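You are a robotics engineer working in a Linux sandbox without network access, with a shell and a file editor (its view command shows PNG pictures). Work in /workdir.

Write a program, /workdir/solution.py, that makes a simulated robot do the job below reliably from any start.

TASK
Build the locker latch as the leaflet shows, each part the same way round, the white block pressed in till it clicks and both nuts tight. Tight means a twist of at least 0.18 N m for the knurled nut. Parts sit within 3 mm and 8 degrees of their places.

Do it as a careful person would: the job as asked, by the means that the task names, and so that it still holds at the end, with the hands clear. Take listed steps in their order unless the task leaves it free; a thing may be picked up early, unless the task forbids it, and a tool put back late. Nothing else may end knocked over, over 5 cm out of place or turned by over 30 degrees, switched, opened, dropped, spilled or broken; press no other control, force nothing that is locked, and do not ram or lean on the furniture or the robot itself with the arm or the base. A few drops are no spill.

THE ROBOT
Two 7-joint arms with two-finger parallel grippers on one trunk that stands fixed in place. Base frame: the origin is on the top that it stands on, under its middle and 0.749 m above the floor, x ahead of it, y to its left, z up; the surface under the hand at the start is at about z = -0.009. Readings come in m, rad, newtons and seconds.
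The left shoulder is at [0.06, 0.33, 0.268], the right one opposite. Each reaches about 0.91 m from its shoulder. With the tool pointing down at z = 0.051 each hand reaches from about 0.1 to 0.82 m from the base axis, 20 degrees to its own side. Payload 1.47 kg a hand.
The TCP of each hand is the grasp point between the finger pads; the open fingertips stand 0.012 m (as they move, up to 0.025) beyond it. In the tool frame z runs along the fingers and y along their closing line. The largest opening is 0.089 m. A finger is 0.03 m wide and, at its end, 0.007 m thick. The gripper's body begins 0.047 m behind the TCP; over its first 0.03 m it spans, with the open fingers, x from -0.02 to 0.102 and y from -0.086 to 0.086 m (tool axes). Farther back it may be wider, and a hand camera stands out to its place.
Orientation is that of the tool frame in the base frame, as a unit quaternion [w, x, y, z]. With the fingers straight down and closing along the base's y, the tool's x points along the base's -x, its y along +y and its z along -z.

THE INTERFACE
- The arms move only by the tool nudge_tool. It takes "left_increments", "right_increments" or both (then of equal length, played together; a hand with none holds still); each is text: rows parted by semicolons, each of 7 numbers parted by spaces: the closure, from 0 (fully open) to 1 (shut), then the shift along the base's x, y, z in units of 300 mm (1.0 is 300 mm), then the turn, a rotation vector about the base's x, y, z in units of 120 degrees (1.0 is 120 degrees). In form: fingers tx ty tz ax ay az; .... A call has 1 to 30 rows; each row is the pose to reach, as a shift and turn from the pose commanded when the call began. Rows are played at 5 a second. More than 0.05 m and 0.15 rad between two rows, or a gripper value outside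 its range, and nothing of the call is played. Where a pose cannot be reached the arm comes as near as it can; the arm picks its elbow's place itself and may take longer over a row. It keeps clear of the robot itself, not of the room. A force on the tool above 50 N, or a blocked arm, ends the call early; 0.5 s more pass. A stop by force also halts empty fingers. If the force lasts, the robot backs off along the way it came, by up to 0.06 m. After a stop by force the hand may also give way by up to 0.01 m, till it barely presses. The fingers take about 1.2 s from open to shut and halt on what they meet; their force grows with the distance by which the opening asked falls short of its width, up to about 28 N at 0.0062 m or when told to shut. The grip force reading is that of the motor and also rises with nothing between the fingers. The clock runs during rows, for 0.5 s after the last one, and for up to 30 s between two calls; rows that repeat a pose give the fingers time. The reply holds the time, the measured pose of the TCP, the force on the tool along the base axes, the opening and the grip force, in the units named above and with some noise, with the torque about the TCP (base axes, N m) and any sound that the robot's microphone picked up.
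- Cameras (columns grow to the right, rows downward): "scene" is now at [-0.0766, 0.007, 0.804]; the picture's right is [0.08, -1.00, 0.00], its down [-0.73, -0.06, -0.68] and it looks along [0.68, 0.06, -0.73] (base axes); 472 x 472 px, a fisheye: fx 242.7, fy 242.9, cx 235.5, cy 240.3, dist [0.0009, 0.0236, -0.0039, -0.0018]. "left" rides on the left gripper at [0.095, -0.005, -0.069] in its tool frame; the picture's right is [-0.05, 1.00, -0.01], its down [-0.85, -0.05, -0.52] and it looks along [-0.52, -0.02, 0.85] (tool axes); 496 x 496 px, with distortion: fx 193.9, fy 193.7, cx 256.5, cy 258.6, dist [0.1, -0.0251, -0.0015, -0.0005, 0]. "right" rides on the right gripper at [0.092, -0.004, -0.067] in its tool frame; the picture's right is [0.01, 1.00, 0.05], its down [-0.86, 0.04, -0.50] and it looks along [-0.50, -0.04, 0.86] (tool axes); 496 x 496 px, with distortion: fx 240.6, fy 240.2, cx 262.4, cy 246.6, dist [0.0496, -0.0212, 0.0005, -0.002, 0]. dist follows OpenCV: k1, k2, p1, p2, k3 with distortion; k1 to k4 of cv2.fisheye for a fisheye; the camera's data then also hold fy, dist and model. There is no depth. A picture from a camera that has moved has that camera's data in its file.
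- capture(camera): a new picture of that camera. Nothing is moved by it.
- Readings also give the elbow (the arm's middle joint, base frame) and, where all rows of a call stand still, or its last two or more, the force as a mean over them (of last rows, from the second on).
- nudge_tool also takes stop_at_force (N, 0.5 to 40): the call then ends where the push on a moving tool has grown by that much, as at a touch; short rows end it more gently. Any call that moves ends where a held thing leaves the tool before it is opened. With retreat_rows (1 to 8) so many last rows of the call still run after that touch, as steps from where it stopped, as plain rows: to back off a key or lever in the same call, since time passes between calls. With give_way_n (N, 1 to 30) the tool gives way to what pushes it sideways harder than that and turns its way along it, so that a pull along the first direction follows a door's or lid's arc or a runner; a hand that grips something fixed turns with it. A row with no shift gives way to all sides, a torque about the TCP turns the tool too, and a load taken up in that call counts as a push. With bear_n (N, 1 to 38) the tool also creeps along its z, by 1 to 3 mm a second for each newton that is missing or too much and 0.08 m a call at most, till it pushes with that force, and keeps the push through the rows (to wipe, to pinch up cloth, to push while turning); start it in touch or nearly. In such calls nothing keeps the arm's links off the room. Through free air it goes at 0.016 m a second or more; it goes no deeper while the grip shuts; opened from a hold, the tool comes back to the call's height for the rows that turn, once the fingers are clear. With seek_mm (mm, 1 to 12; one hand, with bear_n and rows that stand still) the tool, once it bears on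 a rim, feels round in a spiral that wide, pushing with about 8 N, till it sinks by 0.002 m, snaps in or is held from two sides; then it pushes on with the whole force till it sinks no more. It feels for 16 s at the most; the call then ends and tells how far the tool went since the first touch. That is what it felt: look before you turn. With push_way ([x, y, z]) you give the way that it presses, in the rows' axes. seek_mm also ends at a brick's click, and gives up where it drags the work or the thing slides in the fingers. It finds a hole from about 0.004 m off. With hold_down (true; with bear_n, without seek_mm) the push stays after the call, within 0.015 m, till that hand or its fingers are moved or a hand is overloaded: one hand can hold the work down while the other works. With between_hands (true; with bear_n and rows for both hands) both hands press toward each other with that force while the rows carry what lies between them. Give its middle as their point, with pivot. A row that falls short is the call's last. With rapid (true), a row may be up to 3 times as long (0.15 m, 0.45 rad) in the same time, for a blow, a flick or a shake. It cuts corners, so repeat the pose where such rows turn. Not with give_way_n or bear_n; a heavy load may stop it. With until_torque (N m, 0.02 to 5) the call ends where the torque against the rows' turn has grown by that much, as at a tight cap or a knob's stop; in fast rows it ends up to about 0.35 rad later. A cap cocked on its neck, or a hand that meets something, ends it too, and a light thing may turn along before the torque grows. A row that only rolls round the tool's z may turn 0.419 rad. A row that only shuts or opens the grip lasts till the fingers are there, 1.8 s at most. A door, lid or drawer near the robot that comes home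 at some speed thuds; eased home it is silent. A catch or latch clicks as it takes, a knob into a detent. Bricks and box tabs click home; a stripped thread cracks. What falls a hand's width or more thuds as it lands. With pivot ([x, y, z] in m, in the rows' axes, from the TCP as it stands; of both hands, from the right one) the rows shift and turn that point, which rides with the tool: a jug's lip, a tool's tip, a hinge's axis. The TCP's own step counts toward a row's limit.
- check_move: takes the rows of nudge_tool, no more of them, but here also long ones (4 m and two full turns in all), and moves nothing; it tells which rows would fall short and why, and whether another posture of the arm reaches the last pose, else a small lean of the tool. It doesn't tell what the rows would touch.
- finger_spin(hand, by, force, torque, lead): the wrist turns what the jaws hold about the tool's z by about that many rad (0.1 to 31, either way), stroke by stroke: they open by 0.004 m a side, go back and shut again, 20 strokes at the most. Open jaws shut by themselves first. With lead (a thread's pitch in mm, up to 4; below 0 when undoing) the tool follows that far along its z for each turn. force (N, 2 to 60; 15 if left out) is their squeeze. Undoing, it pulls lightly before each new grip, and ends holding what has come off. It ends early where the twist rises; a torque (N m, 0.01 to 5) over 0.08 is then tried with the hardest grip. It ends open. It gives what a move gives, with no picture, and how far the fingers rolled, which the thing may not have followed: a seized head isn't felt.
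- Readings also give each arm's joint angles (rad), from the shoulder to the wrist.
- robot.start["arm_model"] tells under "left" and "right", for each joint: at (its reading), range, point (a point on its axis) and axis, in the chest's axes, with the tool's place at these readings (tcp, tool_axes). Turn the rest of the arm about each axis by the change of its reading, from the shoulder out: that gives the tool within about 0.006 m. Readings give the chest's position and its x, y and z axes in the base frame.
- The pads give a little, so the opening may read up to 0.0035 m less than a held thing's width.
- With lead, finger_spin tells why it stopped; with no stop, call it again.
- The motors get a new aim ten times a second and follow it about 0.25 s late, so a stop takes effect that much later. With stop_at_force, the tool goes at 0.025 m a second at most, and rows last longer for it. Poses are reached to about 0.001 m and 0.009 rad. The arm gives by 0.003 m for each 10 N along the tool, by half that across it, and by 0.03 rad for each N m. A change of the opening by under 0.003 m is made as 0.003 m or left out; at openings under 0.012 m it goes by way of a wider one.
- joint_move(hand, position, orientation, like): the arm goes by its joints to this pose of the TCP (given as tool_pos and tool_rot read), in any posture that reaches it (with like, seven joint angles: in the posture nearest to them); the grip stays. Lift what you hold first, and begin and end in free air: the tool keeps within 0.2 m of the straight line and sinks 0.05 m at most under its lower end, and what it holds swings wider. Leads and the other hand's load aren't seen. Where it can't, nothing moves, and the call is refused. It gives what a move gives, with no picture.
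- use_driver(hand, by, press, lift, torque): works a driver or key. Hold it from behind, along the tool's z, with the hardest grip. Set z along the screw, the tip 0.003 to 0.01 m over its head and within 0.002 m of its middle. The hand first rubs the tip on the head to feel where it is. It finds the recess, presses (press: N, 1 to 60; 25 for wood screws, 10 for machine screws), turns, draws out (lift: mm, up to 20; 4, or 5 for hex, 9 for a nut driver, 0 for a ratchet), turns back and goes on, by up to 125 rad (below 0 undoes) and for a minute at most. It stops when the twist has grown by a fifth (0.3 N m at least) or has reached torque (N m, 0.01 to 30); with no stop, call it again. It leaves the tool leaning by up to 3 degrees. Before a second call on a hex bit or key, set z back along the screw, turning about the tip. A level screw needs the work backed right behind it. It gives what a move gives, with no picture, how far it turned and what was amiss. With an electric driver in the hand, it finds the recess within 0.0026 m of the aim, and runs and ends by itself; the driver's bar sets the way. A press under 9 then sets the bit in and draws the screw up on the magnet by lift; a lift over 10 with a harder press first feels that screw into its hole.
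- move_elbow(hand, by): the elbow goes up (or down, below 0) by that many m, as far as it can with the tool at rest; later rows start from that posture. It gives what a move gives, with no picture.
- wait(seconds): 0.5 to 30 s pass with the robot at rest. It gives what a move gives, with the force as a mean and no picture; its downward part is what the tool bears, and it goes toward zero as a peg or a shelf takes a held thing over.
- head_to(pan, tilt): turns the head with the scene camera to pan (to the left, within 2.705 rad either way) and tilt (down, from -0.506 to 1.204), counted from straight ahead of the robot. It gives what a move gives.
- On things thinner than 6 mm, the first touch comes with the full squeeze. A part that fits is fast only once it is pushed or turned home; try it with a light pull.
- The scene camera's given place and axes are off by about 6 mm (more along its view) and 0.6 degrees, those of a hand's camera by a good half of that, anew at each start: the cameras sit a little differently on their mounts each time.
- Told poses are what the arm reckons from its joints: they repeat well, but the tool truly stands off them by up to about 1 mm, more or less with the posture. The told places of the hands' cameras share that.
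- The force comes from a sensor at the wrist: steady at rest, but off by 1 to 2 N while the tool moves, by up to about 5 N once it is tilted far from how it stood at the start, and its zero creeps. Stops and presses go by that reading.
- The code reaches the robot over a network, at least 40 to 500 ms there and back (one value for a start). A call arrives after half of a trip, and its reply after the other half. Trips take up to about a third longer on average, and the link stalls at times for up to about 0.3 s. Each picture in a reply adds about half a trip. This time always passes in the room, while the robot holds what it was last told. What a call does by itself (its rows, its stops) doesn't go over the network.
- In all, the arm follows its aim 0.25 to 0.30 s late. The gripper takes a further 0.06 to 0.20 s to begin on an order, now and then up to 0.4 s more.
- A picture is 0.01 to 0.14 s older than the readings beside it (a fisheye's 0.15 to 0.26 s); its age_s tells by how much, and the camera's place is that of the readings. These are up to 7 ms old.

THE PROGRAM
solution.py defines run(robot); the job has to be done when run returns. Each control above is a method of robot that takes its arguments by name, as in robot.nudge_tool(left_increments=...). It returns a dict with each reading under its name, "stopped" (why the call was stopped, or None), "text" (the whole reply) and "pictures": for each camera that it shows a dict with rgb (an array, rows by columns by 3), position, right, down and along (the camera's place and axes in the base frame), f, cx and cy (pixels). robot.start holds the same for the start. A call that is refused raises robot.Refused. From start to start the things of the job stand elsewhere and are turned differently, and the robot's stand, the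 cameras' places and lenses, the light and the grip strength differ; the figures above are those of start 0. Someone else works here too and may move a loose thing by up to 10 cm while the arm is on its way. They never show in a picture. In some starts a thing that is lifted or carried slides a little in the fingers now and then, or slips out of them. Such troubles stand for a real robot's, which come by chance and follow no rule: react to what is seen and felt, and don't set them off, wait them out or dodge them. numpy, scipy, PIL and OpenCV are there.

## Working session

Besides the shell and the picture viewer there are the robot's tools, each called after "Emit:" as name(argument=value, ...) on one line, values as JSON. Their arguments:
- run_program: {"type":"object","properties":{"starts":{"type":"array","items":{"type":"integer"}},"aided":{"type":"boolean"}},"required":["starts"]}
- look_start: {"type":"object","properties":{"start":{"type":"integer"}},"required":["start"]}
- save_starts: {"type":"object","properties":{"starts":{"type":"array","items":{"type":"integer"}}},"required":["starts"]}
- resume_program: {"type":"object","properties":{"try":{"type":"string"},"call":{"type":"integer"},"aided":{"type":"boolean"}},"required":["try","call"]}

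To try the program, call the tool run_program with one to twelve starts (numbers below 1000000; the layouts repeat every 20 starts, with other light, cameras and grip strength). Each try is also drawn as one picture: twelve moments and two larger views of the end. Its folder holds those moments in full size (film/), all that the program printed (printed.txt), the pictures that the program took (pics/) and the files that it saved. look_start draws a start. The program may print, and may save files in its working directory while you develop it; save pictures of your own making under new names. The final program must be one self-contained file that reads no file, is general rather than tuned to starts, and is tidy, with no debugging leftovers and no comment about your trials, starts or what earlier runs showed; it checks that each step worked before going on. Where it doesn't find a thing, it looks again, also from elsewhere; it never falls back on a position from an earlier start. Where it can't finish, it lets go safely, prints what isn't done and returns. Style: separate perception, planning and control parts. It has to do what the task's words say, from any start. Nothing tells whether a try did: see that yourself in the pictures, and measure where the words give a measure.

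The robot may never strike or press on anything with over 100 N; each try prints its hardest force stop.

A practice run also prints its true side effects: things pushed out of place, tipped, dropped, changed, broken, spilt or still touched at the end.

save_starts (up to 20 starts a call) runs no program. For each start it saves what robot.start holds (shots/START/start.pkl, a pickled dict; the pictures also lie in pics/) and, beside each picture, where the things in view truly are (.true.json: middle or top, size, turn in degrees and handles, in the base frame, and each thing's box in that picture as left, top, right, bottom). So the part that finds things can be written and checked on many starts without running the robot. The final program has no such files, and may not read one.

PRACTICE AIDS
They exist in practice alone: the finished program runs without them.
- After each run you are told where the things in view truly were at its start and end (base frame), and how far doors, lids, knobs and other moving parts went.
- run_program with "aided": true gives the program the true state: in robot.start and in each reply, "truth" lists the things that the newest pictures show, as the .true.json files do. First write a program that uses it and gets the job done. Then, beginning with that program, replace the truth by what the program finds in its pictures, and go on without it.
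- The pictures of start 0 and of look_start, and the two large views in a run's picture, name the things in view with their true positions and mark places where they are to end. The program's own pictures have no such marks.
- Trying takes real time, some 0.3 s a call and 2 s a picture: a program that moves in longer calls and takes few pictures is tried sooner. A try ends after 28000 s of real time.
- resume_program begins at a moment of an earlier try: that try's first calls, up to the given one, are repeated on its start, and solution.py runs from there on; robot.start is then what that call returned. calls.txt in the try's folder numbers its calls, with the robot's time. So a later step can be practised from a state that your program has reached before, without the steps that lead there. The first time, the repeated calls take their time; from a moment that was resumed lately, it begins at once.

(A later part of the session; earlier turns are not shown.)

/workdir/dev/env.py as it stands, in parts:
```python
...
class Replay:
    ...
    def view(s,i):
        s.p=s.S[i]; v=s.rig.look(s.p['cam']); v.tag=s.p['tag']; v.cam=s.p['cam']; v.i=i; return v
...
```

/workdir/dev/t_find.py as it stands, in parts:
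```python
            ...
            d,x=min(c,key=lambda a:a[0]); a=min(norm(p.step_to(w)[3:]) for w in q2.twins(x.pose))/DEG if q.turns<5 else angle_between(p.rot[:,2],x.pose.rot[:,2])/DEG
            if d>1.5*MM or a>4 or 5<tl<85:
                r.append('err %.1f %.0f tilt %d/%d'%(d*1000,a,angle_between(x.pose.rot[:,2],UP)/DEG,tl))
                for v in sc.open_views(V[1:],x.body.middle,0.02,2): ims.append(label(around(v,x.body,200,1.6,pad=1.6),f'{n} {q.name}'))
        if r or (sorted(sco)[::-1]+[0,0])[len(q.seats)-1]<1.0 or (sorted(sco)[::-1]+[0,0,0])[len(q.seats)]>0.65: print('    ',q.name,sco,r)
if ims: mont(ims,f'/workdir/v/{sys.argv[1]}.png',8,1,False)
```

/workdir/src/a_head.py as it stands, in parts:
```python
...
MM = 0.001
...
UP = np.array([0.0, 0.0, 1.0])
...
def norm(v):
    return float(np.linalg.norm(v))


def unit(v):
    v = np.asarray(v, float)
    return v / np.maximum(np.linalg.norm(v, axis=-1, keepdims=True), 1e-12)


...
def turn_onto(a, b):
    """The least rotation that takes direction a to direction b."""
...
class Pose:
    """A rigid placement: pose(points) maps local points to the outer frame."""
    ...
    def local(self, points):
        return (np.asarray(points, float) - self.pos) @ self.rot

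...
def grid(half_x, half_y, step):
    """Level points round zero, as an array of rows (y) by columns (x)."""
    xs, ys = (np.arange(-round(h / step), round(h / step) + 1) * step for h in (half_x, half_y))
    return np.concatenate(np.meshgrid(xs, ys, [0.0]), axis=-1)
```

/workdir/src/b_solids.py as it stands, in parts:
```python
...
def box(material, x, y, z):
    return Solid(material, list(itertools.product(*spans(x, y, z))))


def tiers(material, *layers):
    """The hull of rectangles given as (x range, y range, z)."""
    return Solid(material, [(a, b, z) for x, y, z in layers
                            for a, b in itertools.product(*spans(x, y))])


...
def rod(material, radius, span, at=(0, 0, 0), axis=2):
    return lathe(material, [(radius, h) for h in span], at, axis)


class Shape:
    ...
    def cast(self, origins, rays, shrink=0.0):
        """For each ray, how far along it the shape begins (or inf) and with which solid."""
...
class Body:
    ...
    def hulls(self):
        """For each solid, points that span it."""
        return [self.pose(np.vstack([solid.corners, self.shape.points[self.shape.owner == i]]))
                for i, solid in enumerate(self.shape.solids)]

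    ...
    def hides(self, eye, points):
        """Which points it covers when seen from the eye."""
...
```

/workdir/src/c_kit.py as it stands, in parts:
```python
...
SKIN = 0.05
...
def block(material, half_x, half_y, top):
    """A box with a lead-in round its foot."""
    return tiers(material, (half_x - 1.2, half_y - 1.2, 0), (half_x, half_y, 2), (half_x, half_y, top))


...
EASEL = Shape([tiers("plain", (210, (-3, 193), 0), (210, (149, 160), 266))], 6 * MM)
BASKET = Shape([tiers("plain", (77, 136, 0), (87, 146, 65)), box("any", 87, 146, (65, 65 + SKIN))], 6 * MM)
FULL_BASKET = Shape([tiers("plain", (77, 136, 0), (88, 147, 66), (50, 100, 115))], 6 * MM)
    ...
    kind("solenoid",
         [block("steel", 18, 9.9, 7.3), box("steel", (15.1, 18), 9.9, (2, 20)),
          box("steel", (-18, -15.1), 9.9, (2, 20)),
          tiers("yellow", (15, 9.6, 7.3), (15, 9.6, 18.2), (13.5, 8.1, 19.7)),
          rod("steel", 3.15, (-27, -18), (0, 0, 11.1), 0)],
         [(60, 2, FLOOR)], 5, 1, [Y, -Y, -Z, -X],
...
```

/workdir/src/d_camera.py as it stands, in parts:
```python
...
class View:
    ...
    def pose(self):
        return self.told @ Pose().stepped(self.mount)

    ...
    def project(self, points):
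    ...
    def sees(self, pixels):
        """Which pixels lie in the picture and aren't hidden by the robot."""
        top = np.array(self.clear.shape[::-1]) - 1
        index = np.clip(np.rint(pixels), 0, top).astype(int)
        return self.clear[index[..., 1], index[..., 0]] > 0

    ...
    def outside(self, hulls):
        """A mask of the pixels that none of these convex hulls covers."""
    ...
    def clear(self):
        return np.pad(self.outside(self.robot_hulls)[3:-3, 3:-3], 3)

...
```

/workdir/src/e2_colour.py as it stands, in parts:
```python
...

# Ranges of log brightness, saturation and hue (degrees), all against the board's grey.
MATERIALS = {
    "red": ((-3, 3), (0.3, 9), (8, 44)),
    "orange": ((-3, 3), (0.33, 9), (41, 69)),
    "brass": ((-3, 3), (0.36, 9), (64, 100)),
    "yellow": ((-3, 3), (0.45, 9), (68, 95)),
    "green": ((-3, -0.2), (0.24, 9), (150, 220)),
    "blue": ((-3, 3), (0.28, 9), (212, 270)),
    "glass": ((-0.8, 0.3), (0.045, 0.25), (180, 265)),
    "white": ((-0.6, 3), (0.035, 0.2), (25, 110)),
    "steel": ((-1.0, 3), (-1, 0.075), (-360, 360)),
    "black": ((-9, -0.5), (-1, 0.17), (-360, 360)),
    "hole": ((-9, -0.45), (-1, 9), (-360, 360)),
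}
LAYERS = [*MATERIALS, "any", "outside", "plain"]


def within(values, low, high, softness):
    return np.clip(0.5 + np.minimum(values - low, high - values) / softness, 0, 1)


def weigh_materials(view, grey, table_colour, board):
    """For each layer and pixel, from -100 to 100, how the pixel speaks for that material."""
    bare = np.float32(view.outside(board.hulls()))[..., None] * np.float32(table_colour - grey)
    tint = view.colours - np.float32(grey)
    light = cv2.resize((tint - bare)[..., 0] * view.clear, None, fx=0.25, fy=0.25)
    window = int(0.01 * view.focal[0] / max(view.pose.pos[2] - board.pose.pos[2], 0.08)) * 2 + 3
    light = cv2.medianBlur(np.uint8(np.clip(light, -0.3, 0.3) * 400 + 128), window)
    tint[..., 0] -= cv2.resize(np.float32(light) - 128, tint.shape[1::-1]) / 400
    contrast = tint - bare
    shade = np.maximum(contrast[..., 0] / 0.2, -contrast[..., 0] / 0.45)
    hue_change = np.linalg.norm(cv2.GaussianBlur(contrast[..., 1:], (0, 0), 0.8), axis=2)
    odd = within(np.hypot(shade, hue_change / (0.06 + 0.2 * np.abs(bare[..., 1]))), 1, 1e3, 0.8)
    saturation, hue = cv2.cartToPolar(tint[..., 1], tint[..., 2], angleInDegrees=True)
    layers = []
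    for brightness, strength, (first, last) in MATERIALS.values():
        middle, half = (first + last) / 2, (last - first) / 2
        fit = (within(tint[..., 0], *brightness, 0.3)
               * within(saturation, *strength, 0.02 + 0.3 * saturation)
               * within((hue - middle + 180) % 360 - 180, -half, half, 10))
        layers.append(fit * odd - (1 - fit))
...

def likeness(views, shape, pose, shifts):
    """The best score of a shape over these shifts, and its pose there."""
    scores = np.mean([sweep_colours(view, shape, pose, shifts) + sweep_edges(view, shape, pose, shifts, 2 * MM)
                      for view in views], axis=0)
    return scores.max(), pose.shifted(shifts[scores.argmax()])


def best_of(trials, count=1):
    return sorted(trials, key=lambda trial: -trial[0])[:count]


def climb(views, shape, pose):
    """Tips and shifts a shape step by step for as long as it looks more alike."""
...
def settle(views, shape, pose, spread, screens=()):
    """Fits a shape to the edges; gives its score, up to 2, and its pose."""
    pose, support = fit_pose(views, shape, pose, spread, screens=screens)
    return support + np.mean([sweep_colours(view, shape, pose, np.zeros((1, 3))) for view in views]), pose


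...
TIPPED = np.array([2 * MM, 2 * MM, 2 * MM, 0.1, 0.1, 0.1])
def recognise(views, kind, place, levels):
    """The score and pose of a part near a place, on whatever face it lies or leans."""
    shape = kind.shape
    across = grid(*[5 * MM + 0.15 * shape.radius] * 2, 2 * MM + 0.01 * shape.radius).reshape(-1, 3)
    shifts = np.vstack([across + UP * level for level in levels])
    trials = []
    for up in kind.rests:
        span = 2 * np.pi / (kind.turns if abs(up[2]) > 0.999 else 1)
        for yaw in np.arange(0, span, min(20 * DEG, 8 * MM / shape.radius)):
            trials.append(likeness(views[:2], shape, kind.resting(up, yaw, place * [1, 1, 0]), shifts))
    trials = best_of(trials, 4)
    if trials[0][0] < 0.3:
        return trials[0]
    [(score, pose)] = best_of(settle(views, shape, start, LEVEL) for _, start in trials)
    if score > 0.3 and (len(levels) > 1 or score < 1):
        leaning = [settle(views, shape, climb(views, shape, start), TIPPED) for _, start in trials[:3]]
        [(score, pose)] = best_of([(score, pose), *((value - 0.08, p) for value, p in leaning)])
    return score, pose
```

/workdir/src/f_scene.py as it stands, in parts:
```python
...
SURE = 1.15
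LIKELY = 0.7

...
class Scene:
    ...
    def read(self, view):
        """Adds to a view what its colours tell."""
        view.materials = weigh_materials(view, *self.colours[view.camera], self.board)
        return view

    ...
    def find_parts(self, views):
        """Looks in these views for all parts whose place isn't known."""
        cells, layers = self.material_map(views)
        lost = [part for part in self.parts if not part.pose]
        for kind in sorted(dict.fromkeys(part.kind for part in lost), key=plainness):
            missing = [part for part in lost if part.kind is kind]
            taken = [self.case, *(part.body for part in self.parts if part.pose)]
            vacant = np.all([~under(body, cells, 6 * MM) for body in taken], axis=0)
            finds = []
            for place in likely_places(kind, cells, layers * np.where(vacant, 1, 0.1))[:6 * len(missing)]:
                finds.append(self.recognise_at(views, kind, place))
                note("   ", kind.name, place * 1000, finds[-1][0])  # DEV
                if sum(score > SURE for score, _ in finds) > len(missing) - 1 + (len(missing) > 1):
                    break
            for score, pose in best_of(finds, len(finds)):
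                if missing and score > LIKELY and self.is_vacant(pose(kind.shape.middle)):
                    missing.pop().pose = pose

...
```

View /workdir/v/a.png

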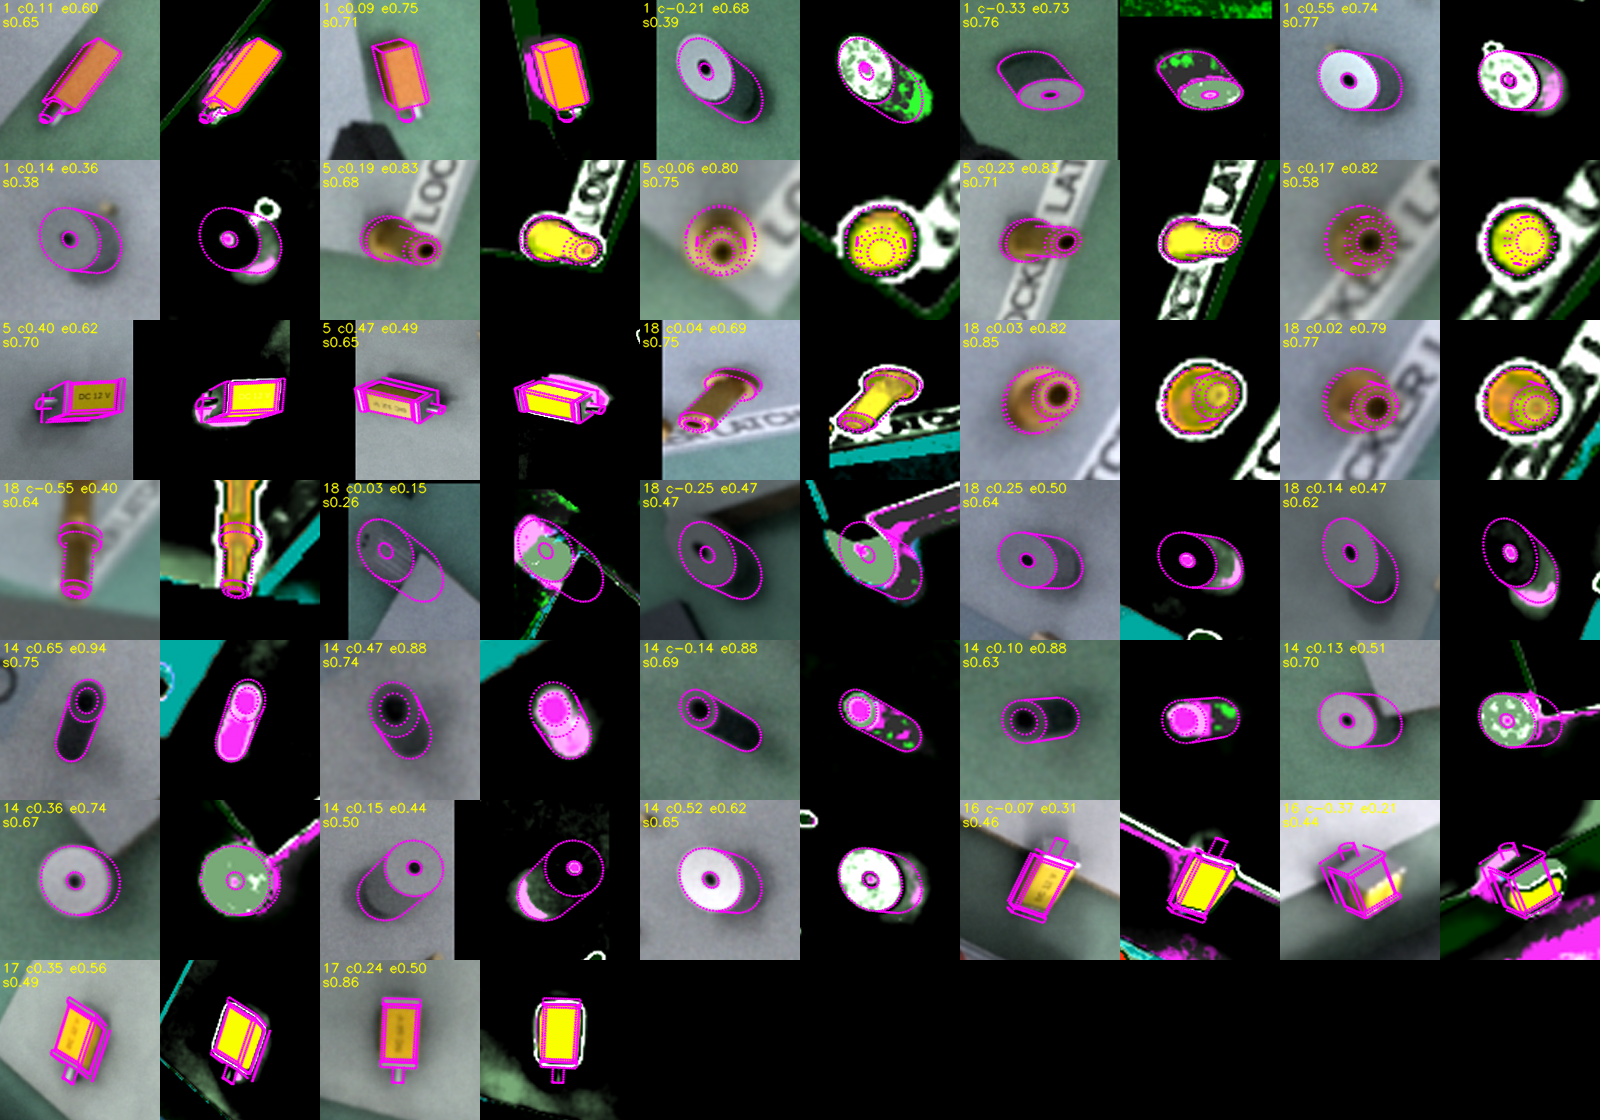

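```bash
cd /workdir && python3 - <<'E'
p='src/e2_colour.py'; s=open(p).read()
i=s.index("# Ranges of log"); j=s.index("def likeness")
s=s[:i]+'''# Ranges of log brightness, saturation and hue (degrees), all against the board's grey.
# A material without a hue may take on the colour of the table.
MATERIALS = {
    "red": ((-3, 3), (0.28, 9), (8, 44)),
    "orange": ((-3, 3), (0.3, 9), (41, 72)),
    "brass": ((-3, 3), (0.3, 9), (60, 105)),
    "yellow": ((-3, 3), (0.4, 9), (66, 100)),
    "green": ((-3, -0.2), (0.22, 9), (150, 220)),
    "blue": ((-3, 3), (0.26, 9), (212, 270)),
    "glass": ((-0.8, 0.3), (0.045, 0.25), (180, 265)),
    "white": ((-0.6, 3), (0.035, 0.2), (25, 125)),
    "steel": ((-1.3, 3), (-1, 0.09), None),
    "black": ((-9, -0.5), (-1, 0.15), None),
    "hole": ((-9, -0.45), (-1, 9), None),
}
LAYERS = [*MATERIALS, "any", "plain"]


def within(values, low, high, softness):
    return np.clip(0.5 + np.minimum(values - low, high - values) / softness, 0, 1)


def weigh_materials(view, grey, table_colour, board):
    """For each layer and pixel, from -100 to 100, how the pixel speaks for that material."""
    table, tint = np.float32(table_colour - grey), view.colours - np.float32(grey)
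    bare = view.outside(board.hulls())[..., None] * table
    light = cv2.resize((tint - bare)[..., 0] * view.clear, None, fx=0.25, fy=0.25)
    window = int(0.01 * view.focal[0] / max(view.pose.pos[2] - board.pose.pos[2], 0.08)) * 2 + 3
    light = cv2.medianBlur(np.uint8(np.clip(light, -0.3, 0.3) * 400 + 128), window)
    tint[..., 0] -= cv2.resize(np.float32(light) - 128, tint.shape[1::-1]) / 400
    contrast, chroma = tint - bare, tint[..., 1:]
    shade = np.maximum(contrast[..., 0] / 0.17, -contrast[..., 0] / 0.4)
    hue_change = np.linalg.norm(cv2.GaussianBlur(contrast[..., 1:], (0, 0), 0.8), axis=2)
    odd = within(np.hypot(shade, hue_change / (0.06 + 0.2 * np.abs(bare[..., 1]))), 1, 1e3, 0.8)
    saturation, hue = cv2.cartToPolar(chroma[..., 0], chroma[..., 1], angleInDegrees=True)
    mirrored = np.clip(chroma @ table[1:] / (table[1:] @ table[1:] + 1e-4), 0, 1.3)
    own_saturation = np.linalg.norm(chroma - mirrored[..., None] * table[1:], axis=2)
    layers = []
    for brightness, strength, hues in MATERIALS.values():
        amount = saturation if hues else own_saturation
        fit = within(tint[..., 0], *brightness, 0.3) * within(amount, *strength, 0.02 + 0.3 * amount)
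        fit *= within(hue, *hues, 10) if hues else 1
        layers.append(fit * odd - (1 - fit))
    return np.int8(np.array([*layers, 2 * odd - 1, 0 * odd]) * (100 * view.clear))


def sweep_colours(view, shape, pose, shifts, screens=()):
    """For each shift of a shape, how well the colours match, up to 1.

    Its materials should show inside its outline, and its first one not round it.
    """
    eye, middle = view.pose.pos, pose(shape.middle)
    cells = grid(1.3, 1.3, 1 / 10) * shape.radius
    points = Pose(turn_onto(UP, unit(eye - middle)), middle)(cells).reshape(-1, 3)
    distance, solid = shape.cast(pose.local(eye), (points - eye) @ pose.rot)
    pixels, inside = view.project(points), np.isfinite(distance)
    beyond = ndimage.distance_transform_edt(~inside.reshape(cells.shape[:2])).ravel()
    ring, inside = (beyond > 1.5) & (beyond < 3.5) & view.sees(pixels), inside & view.sees(pixels)
    for screen in screens:
        inside[inside] = ~screen.hides(eye, eye + (points - eye)[inside] * distance[inside, None])
    layers = np.array([LAYERS.index(material) for material in shape.materials])
    layer = layers[solid[inside]]
    weights = np.bincount(layer, minlength=1)[layer] ** -0.4
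    moved = pixels + (view.project(middle + shifts) - view.project(middle))[:, None]
    columns, rows = np.clip(moved + 0.5, 0, min(view.clear.shape) - 1).astype(int).transpose(2, 0, 1)
    match = view.materials[layer, rows[:, inside], columns[:, inside]] @ weights / (weights.sum() + 0.5)
    spill = np.maximum(view.materials[layers[0], rows[:, ring], columns[:, ring]], 0).sum(axis=1)
    return (match - 1.5 * spill / (ring.sum() + 1)) / 100


'''+s[j:]
s=s.replace("""    return support + np.mean([sweep_colours(view, shape, pose, np.zeros((1, 3))) for view in views]), pose
""","""    return support + np.mean([sweep_colours(view, shape, pose, np.zeros((1, 3)), screens) for view in views]), pose
""")
s=s.replace("grid(*[5 * MM + 0.15 * shape.radius] * 2, 2 * MM + 0.01 * shape.radius)","grid(*[8 * MM + 0.12 * shape.radius] * 2, 2 * MM + 0.02 * shape.radius)")
s=s.replace("best_of(trials, 4)","best_of(trials, 6)").replace("trials[0][0] < 0.3","trials[0][0] < 0.45")
s=s.replace("""    if score > 0.3 and (len(levels) > 1 or score < 1):
        leaning = [settle(views, shape, climb(views, shape, start), TIPPED) for _, start in trials[:3]]""","""    if len(levels) > 1 or score < 1:
        leaning = [settle(views, shape, climb(views[:3], shape, start), TIPPED) for _, start in trials[:3]]""")
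open(p,'w').write(s)
p='src/c_kit.py'; s=open(p).read()
s=s.replace('[tiers("plain", (77, 136, 0), (87, 146, 65)), box("any", 87, 146, (65, 65 + SKIN))]','[box("any", 87, 146, (65, 65 + SKIN)), tiers("plain", (77, 136, 0), (87, 146, 65))]')
s=s.replace('''         [block("steel", 18, 9.9, 7.3), box("steel", (15.1, 18), 9.9, (2, 20)),
          box("steel", (-18, -15.1), 9.9, (2, 20)),
          tiers("yellow", (15, 9.6, 7.3), (15, 9.6, 18.2), (13.5, 8.1, 19.7)),
          rod(''','''         [tiers("yellow", (15, 9.6, 7.3), (15, 9.6, 18.2), (13.5, 8.1, 19.7)),
          block("steel", 18, 9.9, 7.3), box("steel", (15.1, 18), 9.9, (2, 20)),
          box("steel", (-18, -15.1), 9.9, (2, 20)), rod(''')
open(p,'w').write(s)
p='src/f_scene.py'; s=open(p).read()
s=s.replace("LIKELY = 0.7","LIKELY = 0.55").replace("> len(missing) - 1 + (len(missing) > 1):",">= len(missing):")
open(p,'w').write(s)
p='dev/t_find.py'; s=open(p).read()
s=s.replace("            if d>1.5*MM","            if q.name in('spacer','knurled nut'): a=min(a,180-a)\n            if d>1.5*MM").replace(">0.65: print",">0.55: print")
open(p,'w').write(s)
E
cat > dev/both.sh <<'E'
export OMP_NUM_THREADS=1 OPENBLAS_NUM_THREADS=1; python3 $1 a 0 1 2 3 4 5 8 > /tmp/o1 2>&1 & python3 $1 b 10 11 13 14 16 17 18 > /tmp/o2 2>&1; wait; cat /tmp/o1 /tmp/o2
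E
bash dev/both.sh dev/t_find.py; python3 -c "
import cv2,numpy as np
cv2.imwrite('v/c.png',np.vstack([cv2.imread('v/a.png'),cv2.imread('v/b.png')]))"
```

```text
0 basket err [ 2.5  -1.02] -0.4 -1.3 times 1.8 14.0
     solenoid [0.99, 1.18] []
     knurled nut [1.23, 0.25, 0.41, 0.07, 0.18, 0.06, 0.14, -0.14, -0.02, 0.15, -0.03, 0.29] ['err 2.0 0 tilt 0/0', 'err 132.5 0 tilt 0/0']
1 basket err [-3.11 -2.6 ] 1.4 1.7 times 1.5 19.2
     door ejector [-0.24, 1.3] ['err 0.4 11 tilt 101/90']
     solenoid [0.42, 0.77, 1.22] ['err 8.5 180 tilt 0/0']
     knurled nut [1.15, 0.29, 0.13, 0.29, 0.13, 0.21, 0.09, 0.18, 0.06, 0.18, 0.36, 0.11] ['err 139.0 0 tilt 0/0']
2 basket err [-7.93 -6.24] 0.4 6.1 times 1.9 21.9
     solenoid [1.07, 0.35, 0.41, 1.17] ['err 555.2 179 tilt 179/0']
     knurled nut [-0.15, 0.1, 0.39, 0.19, 0.41, 0.33, 0.12, 0.14, -0.04, 0.31, -0.06, 0.38] ['MISSING', 'MISSING']
3 basket err [0.33 1.78] -0.4 -2.8 times 1.7 13.6
     spacer [1.6, 1.1, 0.56, 0.51, -0.1, 0.04, -0.15, -0.17, -0.09, 0.3, 0.11, 0.28] []
     knurled nut [0.08, 0.29, 0.35, 0.09, -0.12, 0.23, 0.2, 0.04, 0.2, -0.15, -0.04, 0.24] ['MISSING', 'MISSING']
4 basket err [8.39 1.32] 0.0 -6.4 times 1.9 16.1
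     knurled nut [0.43, 0.12, 1.07, 0.68, 0.0, 0.89, 0.36, 0.11, 0.17, 0.23, 0.2, -0.22] ['err 148.0 0 tilt 0/0']
5 basket err [-1.18  4.87] -0.3 -1.3 times 1.7 16.7
     terminal block [1.54] ['err 0.2 177 tilt 89/90']
     spacer [1.49, 0.79, 1.49] []
     knurled nut [0.89, 0.47, 0.29, 0.18, 0.12, 0.13, 0.22, 0.34, 0.26, 0.08, 0.36, 0.0] ['err 3.8 43 tilt 46/48', 'err 122.8 47 tilt 46/0']
8 basket err [-0.64  1.1 ] -0.2 0.2 times 1.7 13.5
     knurled nut [0.07, 0.59, 0.14, 0.33, 0.04, 0.34, 0.13, 0.23, 0.34, 0.0, 0.14, 0.4] ['err 832.1 90 tilt 90/0', 'err 799.9 90 tilt 90/0']
10 basket err [11.88  2.8 ] 0.5 -10.3 times 1.0 27.3
     terminal block [0.68, -0.1, 1.58] []
     solenoid [0.66, 1.1, 0.42, 1.0, 0.95, 1.07] []
     spacer [1.15, 1.46] ['err 1.7 14 tilt 13/0']
     knurled nut [1.32, 0.42, 0.27, 0.4, 0.85, 0.69, 0.56, 0.1, 0.23, 0.35, 0.04, -0.04] ['err 99.2 76 tilt 103/0']
11 basket err [-5.6   0.51] -0.2 3.6 times 1.9 20.1
     solenoid [1.31] ['err 8.3 180 tilt 0/0']
     brass bush [1.42, 1.27] ['err 5.6 139 tilt 101/99']
     knurled nut [0.12, 0.34, -0.1, 0.11, 0.42, 1.06, 0.16, 0.26, 0.32, 0.25, 0.28, 0.33] ['err 149.5 1 tilt 0/0']
13 basket err [7.72 7.11] 0.0 -7.3 times 1.8 21.1
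     door sensor [1.05, 0.6, 1.01, -0.43, -0.38, -0.13] []
     terminal block [1.38] ['err 1.1 173 tilt 90/90']
     knurled nut [0.86, 0.7, 0.14, 0.04, 0.09, 0.1, 0.25, 0.12, 0.08, 0.04, 0.38, 1.06] ['err 79.1 0 tilt 0/0']
14 basket err [1.75 0.09] -0.3 -1.0 times 1.8 17.5
     relay circuit [1.24] ['err 4.6 16 tilt 21/22']
     knurled nut [0.97, 0.28, 0.3, 0.33, 0.13, 0.23, 0.13, 0.16, 0.24, 0.47, 0.04, 0.33] ['err 186.2 0 tilt 0/0']
16 basket err [-0.2  10.93] -0.1 -1.2 times 2.0 24.6
     terminal block [1.37] ['err 1.1 179 tilt 90/90']
     solenoid [0.46, 1.03, 0.93, 1.11, 0.84, 1.08] ['err 10.2 175 tilt 36/37']
     latch pawl [1.47] ['err 4.8 13 tilt 16/17']
     knurled nut [0.0, 0.33, 0.41, 0.46, 0.0, 0.48, -0.12, 0.15, 0.11, 0.41, 0.06, 0.14] ['MISSING', 'MISSING']
17 basket err [10.8   4.49] 0.4 -11.2 times 1.6 16.3
     terminal block [1.56] ['err 9.9 22 tilt 74/90']
     solenoid [1.17] ['err 8.5 180 tilt 0/0']
     knurled nut [0.63, 0.13, 0.63, 0.44, 0.03, 0.22, 0.35, 0.97, 0.03, 0.18, 0.18, 0.0] ['err 1.6 0 tilt 0/0', 'err 99.7 0 tilt 0/0']
18 basket err [-1.4   3.21] 0.2 3.6 times 1.8 17.2
     brass bush [1.12, 1.29, -0.19, 0.63, -0.47, -0.67, -0.55, -0.54, -0.73, -0.76, -0.59, -0.61] []
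     knurled nut [0.0, 0.0, 0.4, 0.59, 0.43, 0.31, 0.08, 0.41, 0.07, 0.45, 0.21, 0.24] ['err 7.3 7 tilt 8/27', 'err 135.3 9 tilt 8/0']
```

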